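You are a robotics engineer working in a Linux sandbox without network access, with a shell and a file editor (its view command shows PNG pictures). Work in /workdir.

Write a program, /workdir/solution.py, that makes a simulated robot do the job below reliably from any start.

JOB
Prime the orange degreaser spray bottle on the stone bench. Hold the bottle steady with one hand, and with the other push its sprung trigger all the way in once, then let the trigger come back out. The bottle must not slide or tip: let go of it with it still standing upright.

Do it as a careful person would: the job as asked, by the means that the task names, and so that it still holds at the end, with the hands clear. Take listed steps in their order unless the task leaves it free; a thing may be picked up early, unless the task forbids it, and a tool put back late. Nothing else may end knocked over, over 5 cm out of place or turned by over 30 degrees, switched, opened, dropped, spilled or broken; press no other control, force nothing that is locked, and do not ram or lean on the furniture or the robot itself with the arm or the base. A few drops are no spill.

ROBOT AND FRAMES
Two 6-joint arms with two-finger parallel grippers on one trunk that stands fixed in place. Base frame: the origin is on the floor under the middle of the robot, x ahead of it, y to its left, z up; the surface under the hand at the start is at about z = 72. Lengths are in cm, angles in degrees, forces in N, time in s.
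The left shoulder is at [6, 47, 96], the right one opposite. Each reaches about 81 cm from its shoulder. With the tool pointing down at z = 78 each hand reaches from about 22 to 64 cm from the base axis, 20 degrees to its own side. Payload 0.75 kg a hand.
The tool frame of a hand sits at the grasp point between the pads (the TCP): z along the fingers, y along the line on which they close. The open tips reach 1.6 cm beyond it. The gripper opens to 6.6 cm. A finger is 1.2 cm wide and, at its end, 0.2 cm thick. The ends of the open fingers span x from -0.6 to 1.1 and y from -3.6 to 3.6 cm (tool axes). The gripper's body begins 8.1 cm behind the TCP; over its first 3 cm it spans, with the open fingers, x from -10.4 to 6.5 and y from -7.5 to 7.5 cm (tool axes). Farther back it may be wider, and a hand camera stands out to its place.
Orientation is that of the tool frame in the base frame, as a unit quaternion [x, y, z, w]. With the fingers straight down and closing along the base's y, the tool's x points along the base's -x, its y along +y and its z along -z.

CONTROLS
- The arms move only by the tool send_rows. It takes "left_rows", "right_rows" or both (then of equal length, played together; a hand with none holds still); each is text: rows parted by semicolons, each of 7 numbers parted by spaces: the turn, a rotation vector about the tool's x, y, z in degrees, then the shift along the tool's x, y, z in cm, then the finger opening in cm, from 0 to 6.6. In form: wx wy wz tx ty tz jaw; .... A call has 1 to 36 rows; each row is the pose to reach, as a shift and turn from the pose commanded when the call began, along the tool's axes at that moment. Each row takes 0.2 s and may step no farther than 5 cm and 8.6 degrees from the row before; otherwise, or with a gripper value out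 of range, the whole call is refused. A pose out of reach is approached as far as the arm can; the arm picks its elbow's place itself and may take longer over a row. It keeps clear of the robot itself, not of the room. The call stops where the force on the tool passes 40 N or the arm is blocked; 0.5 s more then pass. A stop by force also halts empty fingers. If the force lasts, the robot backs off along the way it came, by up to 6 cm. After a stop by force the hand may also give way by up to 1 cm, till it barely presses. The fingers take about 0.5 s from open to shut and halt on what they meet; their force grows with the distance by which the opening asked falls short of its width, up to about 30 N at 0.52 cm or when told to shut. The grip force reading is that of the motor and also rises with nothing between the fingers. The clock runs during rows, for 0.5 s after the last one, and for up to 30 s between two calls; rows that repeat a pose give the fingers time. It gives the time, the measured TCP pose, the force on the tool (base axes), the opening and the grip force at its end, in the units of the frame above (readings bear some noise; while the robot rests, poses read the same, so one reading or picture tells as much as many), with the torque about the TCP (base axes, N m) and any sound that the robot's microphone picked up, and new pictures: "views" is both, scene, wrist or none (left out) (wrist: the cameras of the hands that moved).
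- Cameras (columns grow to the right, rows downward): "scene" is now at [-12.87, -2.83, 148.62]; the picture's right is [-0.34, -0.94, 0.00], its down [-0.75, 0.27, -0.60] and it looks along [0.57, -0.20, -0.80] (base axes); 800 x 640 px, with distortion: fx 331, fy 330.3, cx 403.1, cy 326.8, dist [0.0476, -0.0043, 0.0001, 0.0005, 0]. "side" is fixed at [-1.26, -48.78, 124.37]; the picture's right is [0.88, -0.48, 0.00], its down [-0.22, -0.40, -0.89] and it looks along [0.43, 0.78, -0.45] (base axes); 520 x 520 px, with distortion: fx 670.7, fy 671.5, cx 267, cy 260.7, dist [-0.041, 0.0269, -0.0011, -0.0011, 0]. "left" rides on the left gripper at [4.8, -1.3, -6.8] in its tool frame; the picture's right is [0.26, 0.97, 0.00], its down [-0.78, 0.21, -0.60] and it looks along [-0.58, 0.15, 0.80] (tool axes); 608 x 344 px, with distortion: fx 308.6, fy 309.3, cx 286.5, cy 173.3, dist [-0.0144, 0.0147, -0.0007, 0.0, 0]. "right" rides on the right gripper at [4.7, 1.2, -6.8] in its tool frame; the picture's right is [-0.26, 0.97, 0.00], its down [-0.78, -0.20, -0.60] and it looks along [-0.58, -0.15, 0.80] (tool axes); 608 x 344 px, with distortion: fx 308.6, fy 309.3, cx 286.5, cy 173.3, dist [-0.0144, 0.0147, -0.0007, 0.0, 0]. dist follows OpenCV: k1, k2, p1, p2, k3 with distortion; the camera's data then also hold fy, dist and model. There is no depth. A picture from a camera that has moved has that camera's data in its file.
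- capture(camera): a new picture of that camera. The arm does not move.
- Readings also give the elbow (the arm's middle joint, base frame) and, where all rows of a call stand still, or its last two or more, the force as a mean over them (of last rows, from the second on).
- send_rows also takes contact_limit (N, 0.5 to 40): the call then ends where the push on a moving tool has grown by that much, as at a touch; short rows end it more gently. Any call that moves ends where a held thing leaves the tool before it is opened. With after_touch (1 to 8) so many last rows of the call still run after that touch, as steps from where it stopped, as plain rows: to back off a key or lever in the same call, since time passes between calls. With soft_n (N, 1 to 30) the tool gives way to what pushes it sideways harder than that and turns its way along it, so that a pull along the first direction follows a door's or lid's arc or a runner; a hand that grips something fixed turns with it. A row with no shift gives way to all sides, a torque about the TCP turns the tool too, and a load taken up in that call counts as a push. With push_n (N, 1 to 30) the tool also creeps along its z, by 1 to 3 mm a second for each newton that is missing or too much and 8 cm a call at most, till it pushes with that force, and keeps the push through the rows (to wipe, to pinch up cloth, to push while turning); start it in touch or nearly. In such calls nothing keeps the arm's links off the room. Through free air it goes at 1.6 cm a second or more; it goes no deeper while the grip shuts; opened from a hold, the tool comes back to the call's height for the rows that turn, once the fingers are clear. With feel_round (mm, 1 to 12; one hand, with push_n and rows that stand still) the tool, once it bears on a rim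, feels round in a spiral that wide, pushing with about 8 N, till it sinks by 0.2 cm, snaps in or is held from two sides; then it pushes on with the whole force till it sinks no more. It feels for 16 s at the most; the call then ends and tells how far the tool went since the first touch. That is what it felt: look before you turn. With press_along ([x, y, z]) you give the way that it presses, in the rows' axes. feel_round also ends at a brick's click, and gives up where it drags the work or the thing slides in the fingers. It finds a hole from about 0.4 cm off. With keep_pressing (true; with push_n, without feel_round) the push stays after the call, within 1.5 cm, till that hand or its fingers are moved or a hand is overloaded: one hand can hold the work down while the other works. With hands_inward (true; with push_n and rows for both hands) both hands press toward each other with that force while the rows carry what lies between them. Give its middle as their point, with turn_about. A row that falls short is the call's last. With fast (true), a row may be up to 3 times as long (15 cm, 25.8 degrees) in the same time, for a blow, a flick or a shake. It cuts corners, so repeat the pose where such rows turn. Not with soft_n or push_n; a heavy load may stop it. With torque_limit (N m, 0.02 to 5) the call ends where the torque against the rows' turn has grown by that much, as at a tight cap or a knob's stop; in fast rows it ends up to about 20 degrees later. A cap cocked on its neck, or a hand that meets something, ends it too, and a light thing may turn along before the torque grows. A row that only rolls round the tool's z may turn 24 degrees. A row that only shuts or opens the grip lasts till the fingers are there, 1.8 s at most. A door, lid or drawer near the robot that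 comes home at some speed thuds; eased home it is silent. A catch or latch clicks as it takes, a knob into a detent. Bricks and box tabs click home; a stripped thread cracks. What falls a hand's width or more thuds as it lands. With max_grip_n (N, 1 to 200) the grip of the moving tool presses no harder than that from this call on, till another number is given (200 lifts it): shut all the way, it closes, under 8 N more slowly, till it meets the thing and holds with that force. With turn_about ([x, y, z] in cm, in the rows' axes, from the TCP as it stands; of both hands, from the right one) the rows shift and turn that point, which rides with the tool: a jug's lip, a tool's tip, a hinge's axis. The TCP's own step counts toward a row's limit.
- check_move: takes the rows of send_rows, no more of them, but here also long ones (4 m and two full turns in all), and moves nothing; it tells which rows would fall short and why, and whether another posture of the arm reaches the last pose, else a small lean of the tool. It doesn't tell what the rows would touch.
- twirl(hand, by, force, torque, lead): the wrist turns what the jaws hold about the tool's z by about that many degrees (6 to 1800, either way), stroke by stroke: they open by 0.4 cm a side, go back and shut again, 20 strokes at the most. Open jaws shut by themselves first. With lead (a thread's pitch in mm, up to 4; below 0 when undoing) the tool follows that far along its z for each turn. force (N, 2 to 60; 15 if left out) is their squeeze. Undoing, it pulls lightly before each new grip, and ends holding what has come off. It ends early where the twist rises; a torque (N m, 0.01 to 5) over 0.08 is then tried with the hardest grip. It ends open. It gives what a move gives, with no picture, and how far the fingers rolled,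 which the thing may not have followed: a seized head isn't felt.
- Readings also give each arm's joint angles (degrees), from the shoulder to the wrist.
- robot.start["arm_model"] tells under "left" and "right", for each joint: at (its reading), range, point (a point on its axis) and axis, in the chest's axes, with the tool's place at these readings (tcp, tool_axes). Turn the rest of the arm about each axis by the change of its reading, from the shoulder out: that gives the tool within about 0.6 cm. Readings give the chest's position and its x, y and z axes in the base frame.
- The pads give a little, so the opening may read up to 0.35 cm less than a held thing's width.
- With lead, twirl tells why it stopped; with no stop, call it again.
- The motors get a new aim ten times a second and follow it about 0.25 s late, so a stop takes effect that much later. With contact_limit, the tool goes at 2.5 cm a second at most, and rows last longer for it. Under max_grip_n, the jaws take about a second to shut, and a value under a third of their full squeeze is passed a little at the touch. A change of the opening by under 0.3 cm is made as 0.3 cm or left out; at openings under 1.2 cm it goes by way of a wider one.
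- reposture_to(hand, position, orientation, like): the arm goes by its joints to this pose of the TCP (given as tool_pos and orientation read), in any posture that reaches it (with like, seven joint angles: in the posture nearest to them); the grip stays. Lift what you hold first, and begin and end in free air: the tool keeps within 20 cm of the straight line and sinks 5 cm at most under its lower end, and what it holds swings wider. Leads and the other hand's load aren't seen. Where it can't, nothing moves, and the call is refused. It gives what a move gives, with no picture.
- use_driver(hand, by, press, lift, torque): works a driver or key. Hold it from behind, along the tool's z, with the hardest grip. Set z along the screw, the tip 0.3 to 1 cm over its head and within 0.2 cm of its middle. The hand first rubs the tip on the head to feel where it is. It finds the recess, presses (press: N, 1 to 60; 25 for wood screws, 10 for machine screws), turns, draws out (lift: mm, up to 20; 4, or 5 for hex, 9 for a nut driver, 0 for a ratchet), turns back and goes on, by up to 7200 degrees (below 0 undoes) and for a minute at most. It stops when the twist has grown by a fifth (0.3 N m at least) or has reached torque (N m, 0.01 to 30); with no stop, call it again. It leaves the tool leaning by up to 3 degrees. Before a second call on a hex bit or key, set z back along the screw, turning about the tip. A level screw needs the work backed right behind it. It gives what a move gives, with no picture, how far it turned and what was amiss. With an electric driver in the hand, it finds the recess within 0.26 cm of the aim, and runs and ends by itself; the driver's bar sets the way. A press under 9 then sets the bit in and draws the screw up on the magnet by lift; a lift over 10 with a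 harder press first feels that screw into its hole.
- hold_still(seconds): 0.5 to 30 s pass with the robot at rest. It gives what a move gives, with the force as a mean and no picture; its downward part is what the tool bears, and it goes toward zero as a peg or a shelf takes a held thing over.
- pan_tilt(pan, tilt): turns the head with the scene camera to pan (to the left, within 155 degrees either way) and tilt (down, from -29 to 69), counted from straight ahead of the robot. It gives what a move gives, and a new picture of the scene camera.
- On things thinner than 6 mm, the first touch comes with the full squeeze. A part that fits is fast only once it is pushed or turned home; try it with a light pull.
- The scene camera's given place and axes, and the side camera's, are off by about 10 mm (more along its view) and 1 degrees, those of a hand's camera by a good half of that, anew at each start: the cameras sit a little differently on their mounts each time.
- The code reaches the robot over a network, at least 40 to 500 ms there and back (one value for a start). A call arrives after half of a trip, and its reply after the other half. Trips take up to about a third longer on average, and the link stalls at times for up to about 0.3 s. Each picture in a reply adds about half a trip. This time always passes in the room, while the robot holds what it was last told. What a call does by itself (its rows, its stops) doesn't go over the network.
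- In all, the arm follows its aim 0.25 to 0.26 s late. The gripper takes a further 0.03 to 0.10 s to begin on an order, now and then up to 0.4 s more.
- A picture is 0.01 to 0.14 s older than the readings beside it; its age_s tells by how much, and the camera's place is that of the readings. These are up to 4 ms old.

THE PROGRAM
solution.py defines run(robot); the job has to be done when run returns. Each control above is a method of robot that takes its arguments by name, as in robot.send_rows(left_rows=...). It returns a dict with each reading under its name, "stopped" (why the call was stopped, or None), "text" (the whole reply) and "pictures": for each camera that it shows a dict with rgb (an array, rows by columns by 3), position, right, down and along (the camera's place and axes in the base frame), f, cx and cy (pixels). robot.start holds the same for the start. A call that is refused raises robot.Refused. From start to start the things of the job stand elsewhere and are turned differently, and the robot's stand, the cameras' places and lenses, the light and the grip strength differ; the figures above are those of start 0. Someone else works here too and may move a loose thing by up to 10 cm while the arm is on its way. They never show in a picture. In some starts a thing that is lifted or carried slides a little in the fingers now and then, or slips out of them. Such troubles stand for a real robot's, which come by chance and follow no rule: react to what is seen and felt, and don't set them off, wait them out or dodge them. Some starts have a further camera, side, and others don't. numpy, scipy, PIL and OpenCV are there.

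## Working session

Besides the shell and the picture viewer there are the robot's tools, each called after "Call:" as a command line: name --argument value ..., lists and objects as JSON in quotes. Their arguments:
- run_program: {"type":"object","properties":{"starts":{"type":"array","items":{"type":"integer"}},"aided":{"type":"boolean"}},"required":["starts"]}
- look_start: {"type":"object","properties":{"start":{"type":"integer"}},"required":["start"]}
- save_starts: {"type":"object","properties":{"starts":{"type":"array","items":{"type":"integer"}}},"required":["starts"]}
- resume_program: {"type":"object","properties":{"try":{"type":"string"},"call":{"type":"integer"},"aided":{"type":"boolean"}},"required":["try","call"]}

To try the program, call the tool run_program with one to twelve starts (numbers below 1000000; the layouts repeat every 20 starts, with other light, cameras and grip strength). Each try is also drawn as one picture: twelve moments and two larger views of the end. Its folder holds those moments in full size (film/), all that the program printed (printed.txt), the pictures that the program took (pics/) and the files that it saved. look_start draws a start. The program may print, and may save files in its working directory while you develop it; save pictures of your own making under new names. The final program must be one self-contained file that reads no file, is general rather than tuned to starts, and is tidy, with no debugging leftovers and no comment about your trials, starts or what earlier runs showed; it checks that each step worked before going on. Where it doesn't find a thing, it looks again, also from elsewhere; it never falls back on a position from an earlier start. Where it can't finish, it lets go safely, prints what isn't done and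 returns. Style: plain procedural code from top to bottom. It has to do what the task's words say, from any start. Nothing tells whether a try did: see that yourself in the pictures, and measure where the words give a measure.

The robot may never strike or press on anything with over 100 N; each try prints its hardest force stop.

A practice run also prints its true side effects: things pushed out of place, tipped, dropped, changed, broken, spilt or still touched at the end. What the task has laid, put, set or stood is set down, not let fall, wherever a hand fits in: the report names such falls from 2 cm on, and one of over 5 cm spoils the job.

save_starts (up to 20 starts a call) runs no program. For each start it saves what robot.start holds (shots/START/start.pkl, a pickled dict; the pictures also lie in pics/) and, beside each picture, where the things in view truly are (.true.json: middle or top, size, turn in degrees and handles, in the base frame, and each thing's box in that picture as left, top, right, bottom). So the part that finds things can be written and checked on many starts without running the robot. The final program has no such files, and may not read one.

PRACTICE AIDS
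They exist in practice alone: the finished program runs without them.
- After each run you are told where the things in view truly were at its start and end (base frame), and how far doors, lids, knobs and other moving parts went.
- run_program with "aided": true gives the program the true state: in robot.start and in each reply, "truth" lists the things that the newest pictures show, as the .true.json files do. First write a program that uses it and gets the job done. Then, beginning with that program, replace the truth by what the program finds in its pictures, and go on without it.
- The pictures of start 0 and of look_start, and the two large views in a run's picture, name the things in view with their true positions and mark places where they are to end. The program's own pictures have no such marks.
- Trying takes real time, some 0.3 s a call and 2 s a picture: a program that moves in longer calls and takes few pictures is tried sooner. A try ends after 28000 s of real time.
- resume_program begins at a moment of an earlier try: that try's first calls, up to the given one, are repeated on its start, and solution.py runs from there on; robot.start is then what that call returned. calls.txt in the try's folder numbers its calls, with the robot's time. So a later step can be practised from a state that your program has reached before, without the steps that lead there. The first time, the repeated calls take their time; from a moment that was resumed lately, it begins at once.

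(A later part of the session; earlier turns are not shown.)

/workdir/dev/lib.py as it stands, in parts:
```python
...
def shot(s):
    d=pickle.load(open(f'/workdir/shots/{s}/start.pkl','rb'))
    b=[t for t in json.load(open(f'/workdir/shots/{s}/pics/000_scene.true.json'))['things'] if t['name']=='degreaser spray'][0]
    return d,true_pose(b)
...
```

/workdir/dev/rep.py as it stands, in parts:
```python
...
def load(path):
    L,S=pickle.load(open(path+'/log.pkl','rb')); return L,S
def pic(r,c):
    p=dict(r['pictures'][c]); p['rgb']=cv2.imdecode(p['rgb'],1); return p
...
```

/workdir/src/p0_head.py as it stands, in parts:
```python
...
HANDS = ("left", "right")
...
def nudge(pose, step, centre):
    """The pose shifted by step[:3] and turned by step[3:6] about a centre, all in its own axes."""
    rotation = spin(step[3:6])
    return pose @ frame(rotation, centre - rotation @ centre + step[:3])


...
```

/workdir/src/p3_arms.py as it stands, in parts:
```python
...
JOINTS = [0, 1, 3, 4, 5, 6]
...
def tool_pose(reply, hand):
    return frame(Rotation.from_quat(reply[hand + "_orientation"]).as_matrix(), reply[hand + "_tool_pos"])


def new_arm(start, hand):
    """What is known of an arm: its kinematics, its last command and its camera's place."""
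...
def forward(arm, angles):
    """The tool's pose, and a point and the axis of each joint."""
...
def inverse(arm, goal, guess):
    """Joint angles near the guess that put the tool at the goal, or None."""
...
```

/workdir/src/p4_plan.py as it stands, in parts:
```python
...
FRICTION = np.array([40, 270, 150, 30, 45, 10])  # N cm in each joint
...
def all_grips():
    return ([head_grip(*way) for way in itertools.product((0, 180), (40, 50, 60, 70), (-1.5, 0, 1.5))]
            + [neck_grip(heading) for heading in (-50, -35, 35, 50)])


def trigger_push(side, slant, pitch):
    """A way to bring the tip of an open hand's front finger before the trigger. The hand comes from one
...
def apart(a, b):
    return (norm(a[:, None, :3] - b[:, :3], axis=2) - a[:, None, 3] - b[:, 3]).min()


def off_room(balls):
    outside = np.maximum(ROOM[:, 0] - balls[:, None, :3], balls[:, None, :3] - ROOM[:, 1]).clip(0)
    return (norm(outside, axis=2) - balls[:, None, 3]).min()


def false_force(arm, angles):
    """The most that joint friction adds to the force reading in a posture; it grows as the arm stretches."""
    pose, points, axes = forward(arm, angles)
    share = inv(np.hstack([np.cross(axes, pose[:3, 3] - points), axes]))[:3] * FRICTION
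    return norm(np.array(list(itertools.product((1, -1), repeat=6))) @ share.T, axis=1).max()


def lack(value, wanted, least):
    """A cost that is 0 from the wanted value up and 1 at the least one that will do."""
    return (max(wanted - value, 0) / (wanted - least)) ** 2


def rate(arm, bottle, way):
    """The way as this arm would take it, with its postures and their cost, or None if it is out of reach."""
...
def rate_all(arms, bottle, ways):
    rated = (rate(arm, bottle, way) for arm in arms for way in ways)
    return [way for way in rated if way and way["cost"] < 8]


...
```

View /workdir/runs/011_start176/film.png

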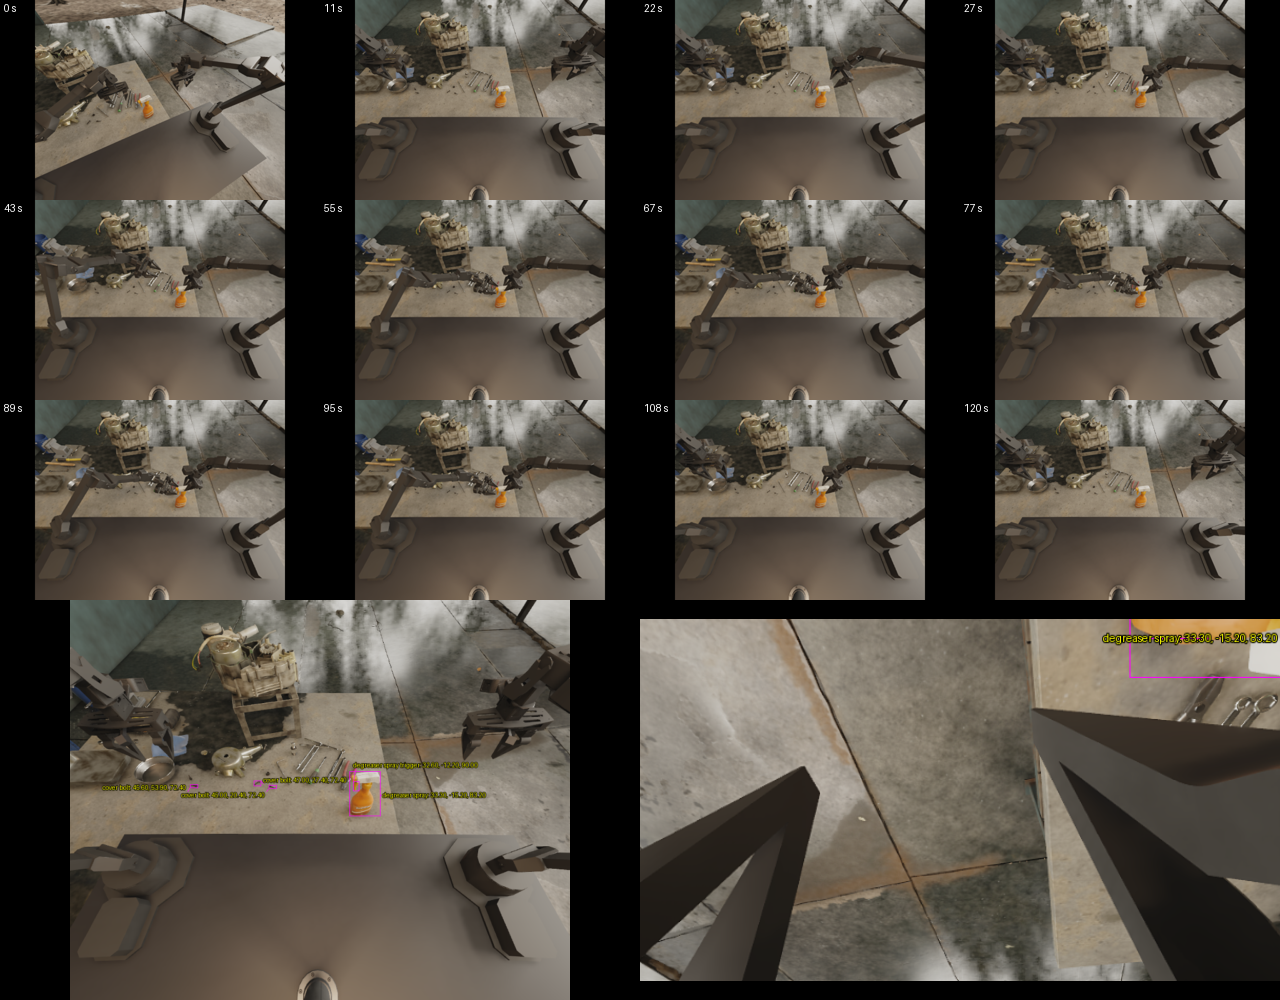

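```bash
cd /workdir/dev && cat lib.py | head -40; cat > t19.py <<'EOF'
from t10 import *
np.set_printoptions(linewidth=200,suppress=True,precision=1)
for run in sys.argv[1:]:
  for path in sorted(glob.glob('/workdir/runs/'+run)):
    L,S=load(path); print(path)
    st=dict(L[0][3]); st['pictures']={c:pic(L[0][3],c) for c in st['pictures']}
    ph=[s['hand'] for s in S if s['extra'] is not None]; h=ph[0]; arm=new_arm(st,h); aim=tool_pose(st,h)
    for i,(stk,name,kw,r) in enumerate(L):
        if h+'_rows' in kw:
            v=np.array(kw[h+'_rows'].split(';')[-1].split(),float); aim=tool_pose(r,h) if r['stopped'] else nudge(aim,np.r_[v[3:6],np.radians(v[:3])],np.zeros(3))
        if 'advance' in stk or ('push_in' in stk):
            q=np.array(r[h+'_joint angles'])[JOINTS]; q=inverse(arm,tool_pose(r,h),q); pose,pts,ax=forward(arm,q)
            F=np.array(r[h+'_wrist_force']); M=np.array(r[h+'_wrist_torque'])*100
            tau=np.cross(ax,pose[:3,3]-pts)@F+ax@M
            print(i,stk.split('>')[-3][:6],'q',q,'err',np.round(inverse(arm,aim,q)-q,2)*10,'F',F,'%.0f'%norm(F),'tau',tau.round(0),'ff %.0f'%false_force(arm,q),r['stopped'] and 'STOP' or '')
EOF
python t19.py 011_start176 011_start25005
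```

```text
import glob,pickle,json,sys,time
src=''.join(open(f).read() for f in sorted(glob.glob('/workdir/src/p*.py')))
exec(compile(src,'sol','exec'))
np.set_printoptions(suppress=True,linewidth=200,precision=2)
def true_pose(b):
    f=np.radians(b['yaw']+180)
    return standing(b['centre'][0]-0.83*np.cos(f),b['centre'][1]-0.83*np.sin(f),b['yaw']+180)
def shot(s):
    d=pickle.load(open(f'/workdir/shots/{s}/start.pkl','rb'))
    b=[t for t in json.load(open(f'/workdir/shots/{s}/pics/000_scene.true.json'))['things'] if t['name']=='degreaser spray'][0]
    return d,true_pose(b)
def draw(v,parts,T,k=3,crop=True,text=''):
    P,x,n,_,sg=outline(v,parts,T,3.0)
    im=cv2.resize(np.clip(v['rgb'],0,255).astype(np.uint8)[...,::-1],None,fx=k,fy=k,interpolation=cv2.INTER_CUBIC)
    if len(x):
        off,wt=find_edges(v,x,n,sg,2)
        for p,f,w in zip(x,off,wt): cv2.circle(im,tuple(((p+.5)*k).astype(int)),1,(0,255,0) if w>0 and abs(f)<1 else (255,0,255),-1)
        if crop:
            a=np.maximum((x.min(0)-10)*k,0).astype(int); b=((x.max(0)+10)*k).astype(int); im=im[a[1]:b[1],a[0]:b[0]].copy()
    return im
def tile(ims,cols,w,h,names=None):
    out=[]
    for i,im in enumerate(ims):
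        s=min(w/im.shape[1],h/im.shape[0]); t=np.zeros((h,w,3),np.uint8); r=cv2.resize(im,None,fx=s,fy=s,interpolation=cv2.INTER_AREA)[:h,:w]; t[:r.shape[0],:r.shape[1]]=r
        if names: cv2.putText(t,names[i],(3,14),0,.45,(0,0,0),3); cv2.putText(t,names[i],(3,14),0,.45,(0,255,255),1)
        out.append(t)
    while len(out)%cols: out.append(out[0]*0)
    return np.vstack([np.hstack(out[i:i+cols]) for i in range(0,len(out),cols)])
/workdir/runs/011_start176
35 advanc q [47.9 53.2 64.  81.7 57.5 66.8] err [ 1.3  7.9 -4.8 -1.5 -1.9  0.9] F [-14.1  17.2   5.1] 23 tau [ 332. -151.  284.  -82.  408.    4.] ff 23 
36 hand_p q [47.9 53.2 63.9 81.7 57.5 66.9] err [ 1.3  7.7 -4.2 -1.3 -2.   0.4] F [-13.7  15.9   4.5] 21 tau [ 346. -123.  279.  -79.  389.    5.] ff 23 
37 advanc q [48.  53.7 63.2 81.3 57.5 67.3] err [ 2.4  6.9 -4.8  0.9 -2.7  1.2] F [-13.8  19.1   4.7] 24 tau [ 258. -119.  316. -104.  405.   -2.] ff 23 
38 hand_p q [48.  53.6 63.3 81.4 57.5 67.1] err [ 2.3  7.  -5.6 -0.5 -1.9  3. ] F [-14.9  17.9   3.7] 24 tau [ 351.  -56.  349. -116.  406.   -1.] ff 23 
39 advanc q [48.  54.2 62.3 80.6 57.6 67.7] err [ 3.7  3.9 -1.7  7.3 -4.1  0.5] F [-11.8  18.2   3.5] 22 tau [ 162.  -55.  316. -110.  350.   -2.] ff 24 
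40 hand_p q [48.  54.1 62.4 80.7 57.4 67.6] err [ 3.4  4.6 -3.1  6.5 -2.4  2.3] F [-11.4  18.3   3.3] 22 tau [ 135.  -48.  315. -115.  339.   -6.] ff 24 
41 advanc q [48.  54.2 61.8 80.2 57.6 68.2] err [ 5.1  3.6 -1.7 11.4 -5.  -0.4] F [-16.2  24.1   4.1] 29 tau [ 244.  -45.  434. -154.  467.   -8.] ff 24 
42 hand_p q [48.  54.2 61.8 80.2 57.6 68.3] err [ 5.   3.6 -1.4 11.6 -5.  -0.7] F [-15.5  23.1   2.9] 28 tau [ 231.   23.  454. -163.  440.   -6.] ff 24 
43 advanc q [48.1 54.2 61.8 80.5 57.5 67.9] err [ 5.2  4.  -5.1  9.3 -5.   5.1] F [-10.6  19.2   2.2] 22 tau [ 105.   22.  355. -163.  355.  -23.] ff 24 
44 hand_p q [48.1 54.2 61.7 80.5 57.5 67.9] err [ 5.2  3.9 -4.8  9.4 -4.9  4.9] F [-11.4  20.1   2.6] 23 tau [ 122.    4.  363. -162.  374.  -23.] ff 24 
45 advanc q [48.2 54.4 61.3 80.3 57.6 68.4] err [ 6.3  4.  -6.3 11.4 -6.6  3.4] F [-17.1  27.7   3.1] 33 tau [ 224.   44.  534. -201.  527.  -11.] ff 24 
46 hand_p q [48.2 54.4 61.3 80.5 57.6 68.2] err [ 6.4  3.6 -6.2 10.2 -6.8  5.6] F [-16.5  26.2   3. ] 31 tau [ 232.   39.  507. -190.  507.  -11.] ff 24 
47 advanc q [48.3 54.6 61.1 80.4 57.4 68.2] err [ 6.7  3.  -7.6 11.5 -5.7  7.3] F [-13.4  24.4   1.7] 28 tau [ 117.   95.  483. -198.  439.  -18.] ff 24 
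48 hand_p q [48.3 54.6 61.  80.4 57.4 68.3] err [ 6.7  2.6 -6.9 11.7 -5.8  6.9] F [-12.8  23.6   2.7] 27 tau [ 102.   24.  427. -172.  427.  -16.] ff 24 
49 advanc q [48.4 55.1 60.1 80.  57.4 68.9] err [ 7.2  0.1 -3.5 15.7 -7.4  4. ] F [-18.1  30.2   1.3] 35 tau [ 217.  172.  634. -243.  555.  -17.] ff 25 
50 hand_p q [48.4 55.1 60.  80.  57.4 69. ] err [ 7.1 -0.2 -2.8 15.9 -7.3  3.5] F [-16.6  29.4   1.8] 34 tau [ 149.  129.  584. -229.  520.  -18.] ff 25 
51 advanc q [48.5 55.4 59.3 79.6 57.3 69.4] err [ 7.4  0.1 -3.7 17.9 -7.1  3.8] F [-19.4  30.5   1.3] 36 tau [ 274.  177.  646. -250.  566.  -22.] ff 25 
52 hand_p q [48.5 55.4 59.2 79.6 57.3 69.5] err [ 7.3 -0.2 -3.  18.1 -7.1  3.4] F [-17.4  29.5   1.1] 34 tau [ 190.  175.  613. -241.  527.  -21.] ff 25 
53 advanc q [48.5 55.4 59.4 79.8 57.1 69.3] err [ 7.8  1.6 -8.  16.2 -5.7  7.4] F [-17.5  30.6   1.3] 35 tau [ 180.  173.  628. -245.  552.  -20.] ff 25 
54 hand_p q [48.5 55.5 59.1 79.6 57.4 69.5] err [ 8.3  0.4 -5.5 17.9 -8.5  6.1] F [-17.3  30.1   1.3] 35 tau [ 175.  169.  616. -237.  541.  -17.] ff 25 
55 advanc q [48.6 55.5 59.2 79.7 57.1 69.4] err [ 8.5  1.6 -9.5 16.9 -6.3  8.4] F [-17.   28.8   1.7] 33 tau [ 170.  131.  577. -258.  484.  -33.] ff 25 
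56 hand_p q [48.5 55.6 59.  79.6 57.3 69.5] err [ 8.6  0.4 -6.8 18.4 -7.5  7.7] F [-18.   28.7   2. ] 34 tau [ 229.  114.  573. -254.  502.  -34.] ff 25 
57 advanc q [48.6 55.7 58.8 79.6 57.  69.5] err [ 8.5 -0.6 -7.1 18.8 -5.2  7.8] F [-8.7 21.1  0.6] 23 tau [ -35.  123.  399. -214.  336.  -43.] ff 25 
58 hand_p q [48.7 55.7 58.8 79.6 57.  69.6] err [ 8.4 -0.7 -6.7 18.9 -5.2  7.6] F [-8.4 21.1 -0.2] 23 tau [ -62.  173.  423. -215.  322.  -37.] ff 25 
59 advanc q [48.5 55.9 58.6 79.1 57.2 68.8] err [0. 0. 0. 0. 0. 0.] F [ 2.5  0.8 -0.1] 3 tau [-187.  -15.  -31.    1.  -62.   -7.] ff 25 STOP
60 advanc q [48.4 55.7 60.6 81.8 57.3 68.7] err [  3.1 -24.    1.1   4.7  -0.1   1.2] F [ 17.7 -16.  -13.2] 27 tau [-552.  630.  -26.  -70. -494.  -33.] ff 24 
61 advanc q [48.3 54.8 62.3 82.6 57.2 67.6] err [ -0.  -20.1  -1.4  -1.9   2.7   2.7] F [ 16.2 -16.2 -10.7] 25 tau [-464.  482. -101.  -24. -458.  -24.] ff 24 
62 advanc q [48.  54.2 63.4 82.7 57.6 67.4] err [ -0.1 -18.3   0.4  -2.8   0.7  -2.5] F [11.  -9.  -9.8] 17 tau [-402.  495.   44.  -31. -337.    2.] ff 23 
63 advanc q [48.  53.4 64.4 83.3 57.7 66.9] err [ -2.2 -16.5   4.7  -5.9   1.   -6.5] F [ 16.6 -18.4  -8. ] 26 tau [-432.  314. -231.   63. -462.   -3.] ff 23 
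64 advanc q [47.9 53.2 64.9 83.3 57.6 66.7] err [ -3.4 -15.9   5.4  -6.9   3.5  -8.9] F [ 13.5 -17.1  -8.5] 23 tau [-316.  357. -164.   63. -420.    6.] ff 23 
65 advanc q [47.8 53.  65.5 83.3 57.7 66.6] err [ -3.7 -16.3   5.1  -5.5   3.5 -11. ] F [ 13.7 -18.4  -7.9] 24 tau [-284.  313. -209.   69. -428.    3.] ff 22 
66 advanc q [47.8 52.6 66.3 83.3 57.7 66. ] err [ -4.2 -15.1   3.7  -3.9   3.8  -9.5] F [ 14.4 -18.2  -8.2] 25 tau [-316.  325. -213.   57. -434.   -5.] ff 22 
/workdir/runs/011_start25005
35 advanc q [22.9 47.2 84.8 90.5 76.2 51.2] err [  1.7 -13.3   4.5   1.2  -2.2  -1. ] F [12.7 -4.4 -6.2] 15 tau [-273.  229. -147.   72. -245.    0.] ff 17 
36 hand_p q [22.9 47.2 84.9 90.5 76.1 51.2] err [  1.5 -12.7   3.7   1.   -1.3  -1.4] F [11.4 -2.9 -5.3] 13 tau [-282.  194. -131.   60. -211.   -2.] ff 17 
37 advanc q [23.1 47.1 85.5 90.7 76.  51. ] err [  1.6 -14.8   3.5   0.5  -0.8  -2.1] F [12.5 -2.5 -6.3] 14 tau [-351.  233. -131.   75. -237.   -1.] ff 17 
38 hand_p q [23.1 47.1 85.5 90.7 75.9 51. ] err [  1.5 -14.2   2.8   0.6   0.1  -1.7] F [11.3 -3.4 -7. ] 14 tau [-267.  279.  -92.   55. -226.    3.] ff 17 
39 advanc q [23.1 46.9 86.1 91.  75.7 50.7] err [  3.2 -16.7   4.2  -0.4  -0.5  -1.7] F [17.4 -5.7 -9.3] 21 tau [-413.  347. -189.  107. -360.    1.] ff 17 
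40 hand_p q [23.1 46.9 86.1 91.  75.7 50.7] err [  3.2 -16.5   3.8  -0.4  -0.5  -1.4] F [16.8 -5.4 -9.2] 20 tau [-404.  351. -172.  112. -342.    8.] ff 17 
41 advanc q [23.2 46.8 86.2 91.  75.7 51.1] err [  6.8 -17.8   4.2  -2.3   2.3  -5. ] F [15.  -4.3 -8.8] 18 tau [-409.  343. -136.   96. -342.    6.] ff 17 
42 hand_p q [23.2 46.7 86.4 91.2 75.5 51.2] err [  6.7 -16.5   2.   -3.4   3.8  -5.8] F [13.9 -3.4 -8.8] 17 tau [-390.  356. -102.   78. -307.    9.] ff 17 
43 advanc q [23.2 46.6 86.5 91.  75.6 51. ] err [  9.7 -18.    2.7  -3.    5.   -4. ] F [ 9.2 -1.2 -8.8] 13 tau [-353.  395.   22.    7. -312.    8.] ff 17 
44 hand_p q [23.2 46.6 86.5 91.  75.7 51. ] err [  9.7 -18.3   2.7  -3.2   4.1  -4.2] F [10.1 -1.  -9. ] 14 tau [-390.  399.    9.   20. -315.   10.] ff 17 
45 advanc q [23.4 46.5 86.7 91.  75.7 51.2] err [ 11.3 -20.9   4.9  -3.3   4.8  -6.9] F [ 23.5  -5.1 -12.8] 27 tau [-699.  506. -210.  138. -527.   20.] ff 17 
46 hand_p q [23.4 46.5 86.7 90.9 75.6 51.4] err [ 11.2 -20.4   4.7  -2.4   5.5  -8.7] F [ 20.2  -3.9 -12.4] 24 tau [-618.  510. -139.  114. -450.   24.] ff 17 
47 advanc q [23.4 46.4 87.  90.9 75.7 51.3] err [ 13.4 -22.9   5.7  -2.3   5.   -8.5] F [ 23.5  -5.  -12.9] 27 tau [-696.  500. -219.  149. -505.   14.] ff 17 
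48 hand_p q [23.4 46.3 87.1 90.9 75.7 51.3] err [ 13.3 -22.7   5.2  -2.4   5.   -8.2] F [ 21.6  -4.5 -13.1] 26 tau [-638.  530. -163.  122. -470.   20.] ff 17 
49 advanc q [23.6 46.  87.7 91.  75.3 51.3] err [ 13.8 -23.    3.   -2.6   8.9  -8.3] F [ 14.1  -0.7 -13. ] 19 tau [-559.  585.   32.   12. -433.   18.] ff 17 
50 hand_p q [23.7 46.  87.6 90.9 75.5 51.4] err [ 13.6 -23.6   4.   -1.9   7.3  -9.3] F [ 14.3  -2.5 -13.3] 20 tau [-484.  597.   22.   21. -422.   23.] ff 17 
51 advanc q [23.8 45.8 88.  91.  75.4 51.5] err [ 14.  -26.5   5.5  -1.    6.8 -11.6] F [ 25.6  -7.1 -16.6] 31 tau [-683.  678. -186.  122. -578.   23.] ff 17 
52 hand_p q [23.8 45.7 88.2 91.1 75.3 51.4] err [ 13.8 -25.8   3.9  -2.3   7.8 -10.5] F [ 25.   -6.  -16.4] 30 tau [-716.  683. -160.  129. -568.   35.] ff 16 
53 advanc q [24.  45.5 88.5 91.1 75.1 51.6] err [ 14.4 -28.8   6.7  -0.2   7.7 -12.6] F [ 26.5  -7.5 -17. ] 32 tau [-709.  694. -198.  136. -598.   28.] ff 16 
54 hand_p q [24.  45.5 88.5 91.1 75.1 51.6] err [ 14.2 -28.7   6.6  -0.3   7.8 -12.6] F [ 26.2  -6.6 -16.9] 32 tau [-739.  694. -185.  139. -590.   31.] ff 16 
55 advanc q [24.1 45.2 89.  91.1 75.  51.6] err [ 14.3 -29.2   3.7  -1.5   9.8 -11.9] F [ 23.4  -6.7 -18.7] 31 tau [-655.  807.  -77.   86. -603.   35.] ff 16 
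56 hand_p q [24.2 45.2 89.1 91.2 74.9 51.6] err [ 14.1 -29.    3.2  -1.7  10.  -11.6] F [ 24.2  -6.7 -18.6] 31 tau [-679.  797.  -97.   92. -610.   34.] ff 16 
57 advanc q [24.2 45.1 89.3 91.3 74.9 51.7] err [ 14.5 -32.7   6.2  -1.2   8.4 -12.8] F [ 27.9  -8.6 -19.7] 35 tau [-723.  826. -168.  122. -657.   35.] ff 16 
58 hand_p q [24.2 45.1 89.3 91.4 74.9 51.7] err [ 14.6 -32.6   5.6  -2.    8.3 -12.8] F [ 27.4  -8.4 -20.8] 35 tau [-717.  885. -127.  111. -662.   37.] ff 16 
59 advanc q [23.7 45.4 88.  89.9 75.  52.5] err [  8.9  -5.   -2.6   3.2  14.7 -15.5] F [-7.4  4.8 -2.8] 9 tau [  26.  242.  317. -135.   -0.   39.] ff 17 
60 advanc q [23.3 46.  86.6 89.7 75.6 52.5] err [  8.   -1.9  -0.5   3.4  10.5 -14.4] F [ 0.5  2.4 -0.1] 2 tau [-121.   41.   47.  -15.  -22.   30.] ff 17 
61 advanc q [23.1 46.5 85.7 89.6 75.8 52.4] err [ 5.1  2.9 -4.5  1.1 10.8 -8.8] F [-11.1   6.    1.9] 13 tau [ 127.    9.  263. -117.  140.   21.] ff 17 
62 advanc q [23.1 47.  84.7 89.4 76.5 52.5] err [ 0.6  3.2 -1.8  2.4  3.5 -8. ] F [-13.1   5.    3.8] 15 tau [ 258.  -89.  236. -119.  207.   10.] ff 17 
63 advanc q [22.9 47.1 84.4 89.4 76.7 52. ] err [-2.3  4.2 -1.2  3.   0.2 -1.9] F [-6.2  1.7  4.3] 8 tau [ 176. -178.   37.  -31.  152.   -2.] ff 17 
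64 advanc q [22.7 47.3 84.3 89.5 76.7 51.9] err [-1.7  5.4 -4.5  1.3  0.7  0. ] F [-13.8   4.4   5.2] 15 tau [ 332. -168.  199. -112.  261.   -1.] ff 17 
65 advanc q [22.7 47.5 84.  89.5 76.7 51.9] err [-2.1  5.5 -5.3 -0.6  2.   1.7] F [-13.5   4.7   5.6] 15 tau [ 290. -191.  182.  -96.  247.   -1.] ff 17 
66 advanc q [22.5 47.6 83.7 89.5 76.7 52. ] err [-2.4  6.6 -6.8 -1.7  2.4  2.8] F [-15.3   4.5   4.9] 17 tau [ 360. -141.  238. -121.  262.    3.] ff 17 
67 advanc q [22.4 48.  82.9 89.3 76.9 52.4] err [-2.2  4.8 -2.7 -0.3  1.5  1.4] F [-14.9   4.6   4.8] 16 tau [ 342. -140.  229. -118.  257.    2.] ff 17 
```

```bash
cd /workdir/dev && cat t10.py | head -5; cat > t20.py <<'EOF'
from t10 import *
np.set_printoptions(linewidth=200,suppress=True,precision=0)
for run in sys.argv[1:]:
  for path in sorted(glob.glob('/workdir/runs/'+run),key=lambda p:int(p.split('start')[-1])%20):
    L,S=load(path)
    st=dict(L[0][3]); st['pictures']={c:pic(L[0][3],c) for c in st['pictures']}
    P=[s for s in S if s['extra'] is not None]; h=P[0]['hand']; arm=new_arm(st,h)
    adv=[x for x in L if 'push_in>advance' in x[0]]
    r=adv[len(adv)//2][3]; q=np.array(r[h+'_joint angles'])[JOINTS]; q=inverse(arm,tool_pose(r,h),q); pose,pts,ax=forward(arm,q)
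    B=tool_pose(L[P[0]['call']-1][3],h)@inv(P[0]['mount'])@P[0]['pose']; inward=-B[:3,0]
    Ji=inv(np.hstack([np.cross(ax,pose[:3,3]-pts),ax]))
    rate_=Ji.T@np.r_[inward,0,0,0]
    ff=-(Ji[:3]*FRICTION)@np.sign(rate_)
    R=np.column_stack([inward,np.cross([0,0,1],inward),[0,0,1]])
    Fs=np.array([x[3][h+'_wrist_force'] for x in adv]); k=norm(Fs,axis=1).argmax()
    print(path.split('/')[-1].ljust(16),'%2d'%(int(path.split('start')[-1])%20),h[0],'rate',np.degrees(rate_)*10,'pred',ff@R,'%.0f'%norm(ff),'max %.0f'%false_force(arm,q),'| peak',Fs[k]@R,'%.0f'%norm(Fs[k]),'f %.0f'%adv[k][3].get('state',{'force':-1})['force'],'trim',adv[k][3].get('state',{'trim':np.zeros(3)})['trim']@R*10)
EOF
python t20.py '01[01]*'
```

```text
from rep import *
def replay(L):
    st=dict(L[0][3]); st['pictures']={c:pic(L[0][3],c) for c in st['pictures']}
    A={h:new_arm(st,h) for h in HANDS}; out=[]
    for i,(s,name,kw,r) in enumerate(L):
011_start20       0 r rate [ 11.  -6.  17.  13.  -5. -12.] pred [-9. -8. -8.] 15 max 15 | peak [-21. -12. -17.] 30 f 7 trim [ 0. -1.  9.]
011_start41       1 r rate [ 12.   6. -13.  15.  -9.  -8.] pred [-8. 11.  7.] 15 max 16 | peak [-22.  13.   0.] 26 f 11 trim [-0.  0.  0.]
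011_start62       2 l rate [  9.   9. -19.   4.  -6.  11.] pred [-11. -15.   7.] 19 max 20 | peak [-20. -15.   5.] 26 f 6 trim [-0. -4. -0.]
011_start83       3 r rate [ -2.  20. -41.  22.  -8. -30.] pred [-22.  -3.   5.] 23 max 23 | peak [-30.  -2.   2.] 30 f 5 trim [-0. -0.  7.]
011_start512343   3 r rate [ -2.  19. -39.  20.  -9. -28.] pred [-21.  -3.   5.] 22 max 22 | peak [-30.  -2.   6.] 30 f 2 trim [ 0. -0.  1.]
010_start4        4 l rate [16.  1. -4. 18. -7. -6.] pred [ -4. -10.   9.] 14 max 14 | peak [-15.   4.  -5.] 16 f 11 trim [ 0. -3.  0.]
010_start5        5 l rate [  8. -11.  23.   8.  -6. -13.] pred [-13.   9.  -7.] 17 max 17 | peak [-25.  15. -17.] 33 f 7 trim [ 0. -0.  6.]
011_start25005    5 l rate [  8. -11.  23.   9.  -6. -13.] pred [-13.   9.  -7.] 17 max 17 | peak [-25.  17. -20.] 35 f 6 trim [ 0. -0. 15.]
011_start106      6 r rate [  3.  14. -30.  -3.  -3.  17.] pred [-15.   3.   6.] 17 max 17 | peak [-35.   3.   5.] 35 f 7 trim [0. 0. 0.]
010_start7        7 r rate [ 13.  -3.   8.  16.  -5. -10.] pred [ -6. -11.  -7.] 15 max 15 | peak [-16. -12. -10.] 22 f 9 trim [-0. -0.  1.]
011_start128      8 l rate [  2.  18. -37. -10.  -4.  22.] pred [-19.  -2.   6.] 20 max 20 | peak [-34.  -2.   5.] 35 f 6 trim [0. 0. 0.]
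010_start9        9 r rate [ 11.   5. -12.  13. -10.  -6.] pred [-8. 12.  7.] 16 max 17 | peak [-17.  12.  -2.] 21 f 8 trim [-0.  1.  4.]
011_start150     10 r rate [  0.  11. -25.  -6.  -7.  14.] pred [-13.  -0.   7.] 15 max 15 | peak [-31.  -1.   5.] 31 f 7 trim [ 0. -0.  1.]
010_start11      11 r rate [-11.   5. -10. -20.  -5.  15.] pred [ -7. -15.   6.] 17 max 17 | peak [-14. -20.   4.] 25 f 6 trim [0. 0. 0.]
010_start12      12 l rate [  4.   9. -23.  -2.  -5.  14.] pred [-11.  -2.   8.] 14 max 14 | peak [-27.  -7.  -2.] 28 f 10 trim [0. 4. 7.]
010_start13      13 l rate [  9. -10.  21.  10.  -6. -13.] pred [-12.  11.  -6.] 18 max 18 | peak [-23.  21. -19.] 37 f 6 trim [ 0. -1. 15.]
011_start1013    13 l rate [  9.  -9.  21.  10.  -5. -13.] pred [-12.  11.  -7.] 17 max 18 | peak [-23.  20. -17.] 35 f 7 trim [ 0. -1. 11.]
010_start14      14 l rate [ -6.  11. -23. -15.  -6.  15.] pred [-13.   5.   6.] 15 max 15 | peak [-30.   9.   4.] 31 f 8 trim [ 0.  0. -0.]
010_start15      15 r rate [20.  5. -8. 23. -7. -7.] pred [-8.  8. 10.] 15 max 16 | peak [-15.  -5.  -1.] 16 f 11 trim [ 0.  7. -0.]
011_start176     16 l rate [  6.  18. -37. -10.  -2.  23.] pred [-20. -12.   5.] 24 max 24 | peak [-33. -15.   1.] 36 f 7 trim [ 0. -0.  1.]
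011_start730016  16 l rate [  6.  19. -39. -11.  -1.  25.] pred [-21. -13.   5.] 25 max 25 | peak [-33. -15.   2.] 36 f 5 trim [-0.  4.  1.]
010_start17      17 r rate [ -8.  10. -21. -15.  -9.  12.] pred [-12.  -6.   6.] 15 max 15 | peak [-23.  -4.   2.] 24 f 10 trim [ 0. -0.  1.]
010_start18      18 r rate [  3.  11. -24.  -2.  -6.  13.] pred [-12.   2.   8.] 14 max 14 | peak [-26.   5.   4.] 27 f 8 trim [ 0. -7. -0.]
010_start19      19 r rate [ 11.   5. -12.  10. -11.  -3.] pred [-7. 11.  7.] 16 max 16 | peak [-19.   9.  -1.] 21 f 10 trim [0. 5. 0.]
```

```bash
cd /workdir/dev && cat > t21.py <<'EOF'
from lib import *
np.set_printoptions(linewidth=200,suppress=True,precision=0)
for s in map(int,sys.argv[1:]):
    d,B=shot(s); arms=[new_arm(d,h) for h in HANDS]; print('layout',s,B[:2,3],np.degrees(np.arctan2(B[1,0],B[0,0])))
    keys=list(itertools.product((1,-1),(12,20,30,40,50,60),(10,20,30,40,50)))
    grips=rate_all(arms,B,all_grips())
    for k in keys:
        for arm in arms:
            w=rate(arm,B,trigger_push(*k))
            if not w: continue
            q=w['postures'][-1]; pose,pts,ax=forward(arm,q); inward=-B[:3,0]
            Ji=inv(np.hstack([np.cross(ax,pose[:3,3]-pts),ax])); ff=(Ji[:3]*FRICTION)@np.sign(Ji.T@np.r_[inward,0,0,0])
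            best=min([(g['cost']+lack(min(apart(g['balls'][-1],b) for b in w['balls']),3.5,1.5)) for g in grips if g['arm'] is not arm]+[99])
            if w['cost']<15: print(k,arm['hand'][0],'cost %.2f grip %.2f'%(w['cost'],best),q,'ff %.0f read %.0f'%(false_force(arm,q),norm(ff+10*inward)),'room %.1f'%min(off_room(b) for b in w['balls']))
EOF
python t21.py 16 3
```

```text
layout 16 [ 33. -16.] 102.0
(1, 12, 10) r cost 8.94 grip 1.15 [ 81.  29. 124. -94.  77. -27.] ff 14 read 23 room -2.5
(1, 12, 20) r cost 5.66 grip 1.94 [ 79.  23. 124. -88.  67. -35.] ff 14 read 23 room -0.9
(1, 12, 30) r cost 3.12 grip 2.97 [ 76.  18. 123. -80.  59. -45.] ff 14 read 23 room 1.1
(1, 12, 40) r cost 2.04 grip 5.54 [ 73.  14. 121. -68.  52. -59.] ff 14 read 24 room 3.4
(1, 12, 50) r cost 2.63 grip 10.45 [ 69.  12. 118. -54.  48. -75.] ff 14 read 24 room 5.7
(1, 20, 10) l cost 14.14 grip 0.11 [ 85.  68.  40. -84.  75. -74.] ff 39 read 49 room -2.5
(1, 20, 10) r cost 8.25 grip 1.53 [ 82.  32. 118. -85.  81. -31.] ff 14 read 23 room -2.5
(1, 20, 20) l cost 14.00 grip 0.21 [ 84.  65.  40. -73.  72. -81.] ff 40 read 50 room -0.9
(1, 20, 20) r cost 5.03 grip 2.58 [ 80.  26. 118. -79.  73. -38.] ff 14 read 23 room -0.9
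(1, 20, 30) r cost 2.58 grip 3.46 [ 78.  21. 118. -72.  65. -46.] ff 14 read 24 room 1.0
(1, 20, 40) r cost 1.39 grip 6.44 [ 75.  17. 116. -62.  59. -57.] ff 14 read 24 room 3.3
(1, 20, 50) r cost 1.94 grip 11.03 [ 71.  14. 114. -50.  55. -70.] ff 14 read 24 room 5.6
(1, 30, 10) l cost 8.58 grip 0.02 [ 84.  58.  61. -93.  65. -62.] ff 24 read 34 room -2.6
(1, 30, 10) r cost 8.07 grip 2.23 [ 82.  36. 109. -76.  88. -35.] ff 14 read 24 room -2.6
(1, 30, 20) l cost 5.50 grip 0.04 [ 84.  55.  60. -80.  60. -72.] ff 25 read 34 room -0.9
(1, 30, 20) r cost 4.72 grip 4.22 [ 81.  30. 110. -70.  80. -40.] ff 14 read 24 room -0.9
(1, 30, 30) l cost 3.55 grip 0.08 [ 82.  53.  56. -66.  58. -85.] ff 27 read 37 room 1.0
(1, 30, 30) r cost 2.30 grip 5.58 [ 79.  25. 110. -64.  74. -47.] ff 15 read 24 room 1.0
(1, 30, 40) l cost 3.81 grip 0.23 [ 80.  53.  50. -51.  60. -98.] ff 31 read 41 room 3.2
(1, 30, 40) r cost 1.09 grip 8.48 [ 76.  21. 109. -56.  68. -55.] ff 15 read 24 room 3.2
(1, 30, 50) r cost 1.63 grip 10.76 [ 72.  18. 108. -46.  63. -65.] ff 15 read 24 room 5.6
(1, 40, 10) l cost 7.96 grip 0.00 [  83.   51.   75. -104.   56.  -53.] ff 20 read 29 room -2.5
(1, 40, 10) r cost 7.96 grip 2.68 [ 82.  40.  99. -68.  95. -38.] ff 15 read 24 room -2.5
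(1, 40, 20) l cost 4.69 grip 0.00 [ 82.  48.  73. -90.  50. -65.] ff 20 read 30 room -0.9
(1, 40, 20) r cost 4.68 grip 5.46 [ 81.  35. 100. -63.  88. -42.] ff 15 read 25 room -0.9
(1, 40, 30) l cost 2.39 grip 0.00 [ 81.  46.  70. -72.  46. -81.] ff 21 read 31 room 1.1
(1, 40, 30) r cost 2.20 grip 8.34 [ 79.  30. 101. -57.  82. -47.] ff 15 read 25 room 1.1
(1, 40, 40) l cost 1.63 grip 0.00 [  79.   46.   63.  -53.   48. -100.] ff 24 read 34 room 3.3
(1, 40, 40) r cost 1.08 grip 8.57 [ 76.  25. 102. -50.  76. -53.] ff 15 read 25 room 3.3
(1, 40, 50) l cost 4.51 grip 0.15 [  77.   49.   54.  -36.   55. -116.] ff 29 read 39 room 5.6
(1, 40, 50) r cost 1.65 grip 9.97 [ 72.  22. 102. -42.  71. -60.] ff 15 read 25 room 5.6
(1, 50, 10) l cost 8.04 grip 0.00 [  81.   47.   85. -118.   49.  -42.] ff 18 read 27 room -2.5
(1, 50, 10) r cost 8.06 grip 2.90 [ 81.  45.  89. -62. 103. -41.] ff 17 read 26 room -2.5
(1, 50, 20) l cost 4.35 grip 0.00 [  80.   43.   84. -103.   40.  -56.] ff 18 read 28 room -0.6
(1, 50, 20) r cost 4.35 grip 6.11 [ 80.  40.  91. -57.  96. -43.] ff 16 read 26 room -0.6
(1, 50, 30) l cost 2.03 grip 0.00 [ 79.  41.  80. -81.  35. -78.] ff 19 read 29 room 1.4
(1, 50, 30) r cost 2.01 grip 10.09 [ 78.  35.  92. -51.  90. -46.] ff 16 read 26 room 1.4
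(1, 50, 40) l cost 1.27 grip 0.00 [  77.   41.   73.  -55.   37. -104.] ff 21 read 31 room 3.5
(1, 50, 40) r cost 1.18 grip 11.57 [ 76.  30.  94. -45.  84. -50.] ff 16 read 26 room 3.5
(1, 50, 50) l cost 2.34 grip 0.08 [  76.   43.   63.  -34.   45. -124.] ff 24 read 34 room 5.8
(1, 50, 50) r cost 1.87 grip 12.11 [ 72.  26.  95. -38.  78. -55.] ff 16 read 25 room 5.8
(1, 60, 10) l cost 6.24 grip 0.00 [  78.   43.   93. -136.   44.  -29.] ff 17 read 26 room -1.5
(1, 60, 20) l cost 3.44 grip 0.00 [  77.   39.   92. -121.   32.  -44.] ff 17 read 27 room 0.2
(1, 60, 30) l cost 1.99 grip 0.00 [ 76.  37.  87. -93.  24. -72.] ff 18 read 28 room 2.0
(1, 60, 30) r cost 6.66 grip 10.13 [ 77.  40.  83. -46.  99. -45.] ff 18 read 27 room 2.0
(1, 60, 40) l cost 1.54 grip 0.00 [  75.   37.   80.  -54.   26. -111.] ff 20 read 30 room 4.0
(1, 60, 40) r cost 3.84 grip 15.28 [ 75.  34.  86. -40.  92. -47.] ff 17 read 27 room 4.0
(1, 60, 50) l cost 2.23 grip 0.07 [  74.   40.   70.  -28.   36. -136.] ff 22 read 32 room 6.2
(1, 60, 50) r cost 3.00 grip 13.29 [ 72.  30.  88. -34.  86. -50.] ff 17 read 26 room 6.2
(-1, 50, 10) l cost 2.58 grip 0.00 [46. 62. 53. 88. 69. 67.] ff 28 read 37 room 4.8
(-1, 50, 20) l cost 2.58 grip 0.00 [47. 59. 52. 77. 66. 76.] ff 29 read 38 room 7.0
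(-1, 50, 30) l cost 3.88 grip 0.00 [49. 57. 48. 64. 65. 86.] ff 32 read 41 room 9.3
(-1, 50, 40) l cost 11.44 grip 0.00 [51. 58. 41. 50. 67. 98.] ff 39 read 48 room 11.6
(-1, 60, 10) l cost 0.67 grip 0.00 [47. 54. 69. 98. 60. 57.] ff 21 read 30 room 4.8
(-1, 60, 20) l cost 0.65 grip 0.00 [48. 51. 67. 85. 55. 69.] ff 22 read 31 room 7.0
(-1, 60, 30) l cost 1.16 grip 0.00 [49. 49. 64. 69. 52. 83.] ff 23 read 32 room 9.3
(-1, 60, 40) l cost 2.36 grip 0.00 [51. 49. 57. 52. 54. 98.] ff 26 read 36 room 11.6
(-1, 60, 50) l cost 10.42 grip 0.07 [ 54.  52.  48.  37.  60. 113.] ff 33 read 42 room 13.6
layout 3 [50. 12.] -122.99999999999999
(1, 50, 10) r cost 4.80 grip 0.77 [36. 65. 47. 91. 60. 71.] ff 33 read 42 room 4.8
(1, 50, 20) r cost 5.70 grip 0.77 [37. 62. 45. 77. 57. 82.] ff 35 read 45 room 7.0
(1, 50, 30) r cost 11.52 grip 0.77 [38. 62. 38. 61. 58. 96.] ff 44 read 53 room 9.3
(1, 60, 10) r cost 1.12 grip 0.77 [ 37.  57.  64. 103.  50.  58.] ff 23 read 33 room 4.8
(1, 60, 20) r cost 1.14 grip 0.77 [38. 54. 62. 87. 45. 73.] ff 24 read 34 room 7.0
(1, 60, 30) r cost 2.11 grip 0.77 [39. 53. 56. 67. 44. 92.] ff 27 read 37 room 9.3
(1, 60, 40) r cost 5.33 grip 0.77 [ 41.  55.  47.  47.  49. 112.] ff 34 read 44 room 11.6
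(-1, 12, 10) l cost 1.00 grip 2.30 [  52.   33.  116. -141.   54.  -19.] ff 14 read 20 room 4.8
(-1, 12, 20) l cost 1.03 grip 3.08 [  52.   28.  114. -132.   40.  -29.] ff 14 read 21 room 7.0
(-1, 12, 30) l cost 1.43 grip 4.12 [  50.   25.  111. -114.   28.  -48.] ff 15 read 21 room 9.3
(-1, 12, 40) l cost 2.28 grip 6.98 [ 49.  24. 105. -78.  22. -84.] ff 16 read 22 room 11.6
(-1, 12, 50) l cost 2.81 grip 11.60 [  47.   24.   98.  -40.   27. -123.] ff 16 read 21 room 13.6
(-1, 20, 10) l cost 0.31 grip 2.68 [  56.   34.  113. -127.   58.  -26.] ff 14 read 21 room 4.8
(-1, 20, 20) l cost 0.34 grip 3.73 [  55.   30.  111. -117.   45.  -37.] ff 15 read 21 room 7.0
(-1, 20, 30) l cost 0.61 grip 4.61 [  54.   26.  108. -100.   35.  -54.] ff 15 read 22 room 9.3
(-1, 20, 40) l cost 1.20 grip 8.01 [ 52.  25. 103. -74.  30. -81.] ff 16 read 22 room 11.6
(-1, 20, 50) l cost 1.95 grip 13.88 [  50.   25.   96.  -45.   33. -110.] ff 16 read 21 room 13.6
(-1, 30, 10) l cost 0.00 grip 3.64 [  60.   37.  106. -111.   63.  -34.] ff 15 read 22 room 4.7
(-1, 30, 20) l cost 0.03 grip 5.36 [  59.   32.  106. -101.   53.  -44.] ff 15 read 22 room 7.0
(-1, 30, 30) l cost 0.30 grip 6.73 [ 58.  29. 103. -87.  45. -59.] ff 15 read 22 room 9.3
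(-1, 30, 40) l cost 0.83 grip 9.63 [ 55.  27.  99. -68.  41. -78.] ff 16 read 22 room 11.6
(-1, 30, 50) l cost 1.63 grip 14.06 [ 53.  27.  93. -47.  42. -99.] ff 17 read 22 room 13.6
(-1, 40, 10) l cost 0.02 grip 4.81 [ 63.  41.  99. -98.  70. -41.] ff 15 read 22 room 4.5
(-1, 40, 10) r cost 7.70 grip 2.78 [ 70.  67.  42. -89.  62. -74.] ff 37 read 47 room 4.5
(-1, 40, 20) l cost 0.05 grip 7.39 [ 62.  36.  98. -89.  62. -50.] ff 15 read 23 room 7.0
(-1, 40, 20) r cost 9.62 grip 2.75 [ 70.  65.  40. -75.  60. -85.] ff 41 read 51 room 7.0
(-1, 40, 30) l cost 0.32 grip 9.49 [ 60.  33.  96. -77.  55. -61.] ff 16 read 23 room 9.3
(-1, 40, 40) l cost 0.85 grip 9.72 [ 58.  30.  93. -63.  51. -76.] ff 16 read 23 room 11.6
(-1, 40, 50) l cost 1.66 grip 13.58 [ 55.  30.  88. -47.  51. -91.] ff 17 read 23 room 13.6
(-1, 50, 10) l cost 0.14 grip 5.87 [ 65.  45.  89. -88.  78. -47.] ff 16 read 24 room 4.6
(-1, 50, 10) r cost 1.19 grip 1.67 [  69.   58.   61. -100.   52.  -61.] ff 24 read 34 room 4.6
(-1, 50, 20) l cost 0.18 grip 9.46 [ 64.  41.  89. -80.  71. -54.] ff 17 read 24 room 7.0
(-1, 50, 20) r cost 1.23 grip 1.65 [ 68.  55.  59. -84.  47. -75.] ff 26 read 35 room 7.0
(-1, 50, 30) l cost 0.44 grip 12.54 [ 62.  37.  88. -69.  65. -63.] ff 17 read 24 room 9.3
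(-1, 50, 30) r cost 2.45 grip 1.66 [ 67.  55.  53. -65.  47. -93.] ff 29 read 39 room 9.3
(-1, 50, 40) l cost 0.99 grip 12.72 [ 60.  35.  85. -58.  62. -73.] ff 17 read 24 room 11.6
(-1, 50, 40) r cost 6.93 grip 1.67 [  65.   56.   44.  -47.   52. -111.] ff 37 read 47 room 11.6
(-1, 50, 50) l cost 1.94 grip 13.26 [ 57.  33.  82. -45.  61. -85.] ff 18 read 24 room 13.6
(-1, 60, 10) l cost 0.58 grip 6.42 [ 66.  50.  77. -80.  86. -53.] ff 19 read 26 room 4.8
(-1, 60, 10) r cost 0.54 grip 0.91 [  67.   52.   73. -115.   44.  -49.] ff 21 read 30 room 4.8
(-1, 60, 20) l cost 0.63 grip 10.93 [ 65.  46.  78. -72.  81. -57.] ff 19 read 26 room 7.0
(-1, 60, 20) r cost 0.60 grip 0.91 [ 66.  49.  71. -97.  37. -66.] ff 21 read 31 room 7.0
(-1, 60, 30) l cost 0.98 grip 15.05 [ 63.  42.  78. -63.  76. -63.] ff 19 read 26 room 9.3
(-1, 60, 30) r cost 1.16 grip 0.92 [ 65.  48.  66. -72.  34. -91.] ff 23 read 33 room 9.3
(-1, 60, 40) l cost 1.75 grip 16.43 [ 61.  39.  76. -54.  72. -71.] ff 19 read 26 room 11.6
(-1, 60, 40) r cost 2.57 grip 0.93 [  64.   50.   57.  -46.   39. -116.] ff 27 read 37 room 11.6
(-1, 60, 50) l cost 3.17 grip 15.50 [ 58.  37.  74. -43.  70. -79.] ff 20 read 26 room 13.6
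(-1, 60, 50) r cost 8.30 grip 0.94 [  62.   54.   43.  -28.   52. -134.] ff 38 read 48 room 13.6
```

```bash
cd /workdir/dev && python rep.py 011_start83 8 44 | cut -c1-200
```

```text
8 17 swing>send l [48.34, 24.65, 98.18] F [-14   1   2] 6.6 
9    SEE l q 0.85 tip [-10.19  -6.87  27.22] jump [-0.15 -1.9  -1.81] [-6.9 -0.2  0.3]   | [49.2, 10.9, 83.2] y57 t0 g-0.0
10 21 settle>send l [47.63, 21.0, 91.33] F [0 2 5] 6.6 
11    SEE l q 0.87 tip [-6.59 -5.27 20.15] jump [-0.08  0.61  0.33] [ 0.4 -0.2  0. ]   | [49.2, 10.9, 83.2] y57 t0 g-0.0
12 24 settle>send l [47.98, 18.12, 87.56] F [-13   4   5] 6.6 
13    SEE l q 0.81 tip [-4.4  -3.25 16.37] jump [-0.08  0.32  0.34] [ 0.5 -0.5 -0.2]   | [49.2, 10.9, 83.2] y57 t0 g-0.0
14 26 settle>send l [48.16, 14.72, 86.46] F [-13   6   6] 6.6 
15    SEE l q 0.80 tip [-1.66 -1.17 15.25] jump [-0.05  0.09  0.23] [ 0.1 -0.1  0. ]   | [49.2, 10.9, 83.2] y57 t0 g-0.0
16 29 settle>send l [48.35, 11.87, 85.86] F [-13   7   7] 6.6 
17    SEE l q 0.73 tip [ 0.61  0.54 14.66] jump [0.05 0.14 0.15] [ 0.1  0.3 -0.3]   | [49.2, 10.9, 83.2] y57 t0 g-0.0
18 31 relax>send l [48.38, 11.76, 85.85] F [-6  3  2] 6.6 
19    SEE l q 0.73 tip [ 0.6   0.58 14.66] jump [ 0.01 -0.    0.01] [-0.   0.  -0.1]   | [49.2, 10.9, 83.2] y57 t0 g-0.0
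20 37 set_jaw>send l [48.36, 11.73, 85.88] F [1 1 1] 2.81 
21 39 set_jaw>send l [48.35, 11.73, 85.88] F [-10   4   4] 2.76 
22 41 take_hold>send l [48.37, 11.73, 85.87] F [5 0 9] 2.76 
23    SEE l q 0.81 tip [ 0.56  0.44 14.75] jump [ 0.06  0.15 -0.06] [-0.4 -0.3 -0.1]   | [49.3, 10.8, 83.2] y57 t0 g-0.0
24 50 swing>send r [30.31, 2.88, 96.87] F [ -2 -13   3] 6.6 
25    SEE r q 0.71 tip [16.89 -9.23 25.36] jump [-2.01 -1.9  -0.86] [-1.5 -0.5  5.1]   | [49.3, 10.8, 83.2] y57 t0 g-0.0
26 53 settle>send r [35.86, 7.67, 91.76] F [ -5 -14   5] 6.6 
27    SEE r q 0.74 tip [ 9.55 -6.76 20.28] jump [0.42 0.11 0.15] [ 0.6  0.1 -0.8]   | [49.3, 10.8, 83.2] y57 t0 g-0.0
28 56 settle>send r [38.9, 8.98, 89.42] F [ -6 -14   6] 6.6 
29    SEE r q 0.69 tip [ 6.93 -4.88 18.08] jump [-0.01  0.17 -0.05] [ 0.3  0.1 -0.5]   | [49.3, 10.8, 83.2] y57 t0 g-0.0
30 59 settle>send r [40.88, 10.03, 88.48] F [ -7 -16   6] 6.6 
31    SEE r q 0.73 tip [ 5.05 -3.79 17.15] jump [-0.02  0.1   0.04] [ 0.1  0.1 -0.2]   | [49.3, 10.8, 83.2] y57 t0 g-0.0
32 61 settle>send r [42.48, 10.96, 88.09] F [-11 -20   7] 6.6 
33    SEE r q 0.66 tip [ 3.64 -3.03 16.7 ] jump [-0.24  0.16  0.05] [-0.1 -0.6  0.1]   | [49.3, 10.9, 83.3] y57 t0 g0.1
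34 63 settle>send r [42.64, 11.13, 88.11] F [-12 -20   7] 6.6 
35    SEE r q 0.63 tip [ 3.66 -3.04 16.6 ] jump [-0.24  0.08  0.04] [-0.2 -0.7 -0.6]   | [49.4, 11.0, 83.3] y57 t1 g2.0
36 65 settle>send r [42.84, 11.29, 88.26] F [-13 -21   7] 6.6 
37    SEE r q 0.62 tip [ 3.61 -2.98 16.53] jump [-0.2   0.04  0.18] [-0.1 -0.5 -0.1]   | [49.5, 11.0, 83.3] y57 t1 g2.3
38 67 settle>send r [43.02, 11.4, 88.36] F [-13 -22   6] 6.6 
39    SEE r q 0.63 tip [ 3.56 -2.96 16.58] jump [-0.14  0.06  0.02] [-0.1 -0.4  0.3]   | [49.6, 11.1, 83.4] y58 t2 g1.8
40 69 relax>send r [43.06, 11.37, 88.33] F [-3 -2  0] 6.6 
41 71 advance>advance l [48.81, 12.19, 85.93] F [-7  3 12] 2.76 
42    SEE r q 0.65 tip [ 3.4  -2.85 16.36] jump [-0.12 -0.01  0.12] [ 0.1 -0.2  0.5] [1.06 0.72]  | [49.7, 11.2, 83.4] y58 t3 g1.5
43 74 advance>advance l [48.86, 12.22, 85.93] F [8 0 8] 2.76 
44    SEE r q 0.66 tip [ 3.19 -2.86 16.36] jump [-0.07  0.03 -0.05] [ 0.  -0.2  0.5] [4.42 0.78]  | [49.8, 11.2, 83.4] y58 t3 g4.6
```

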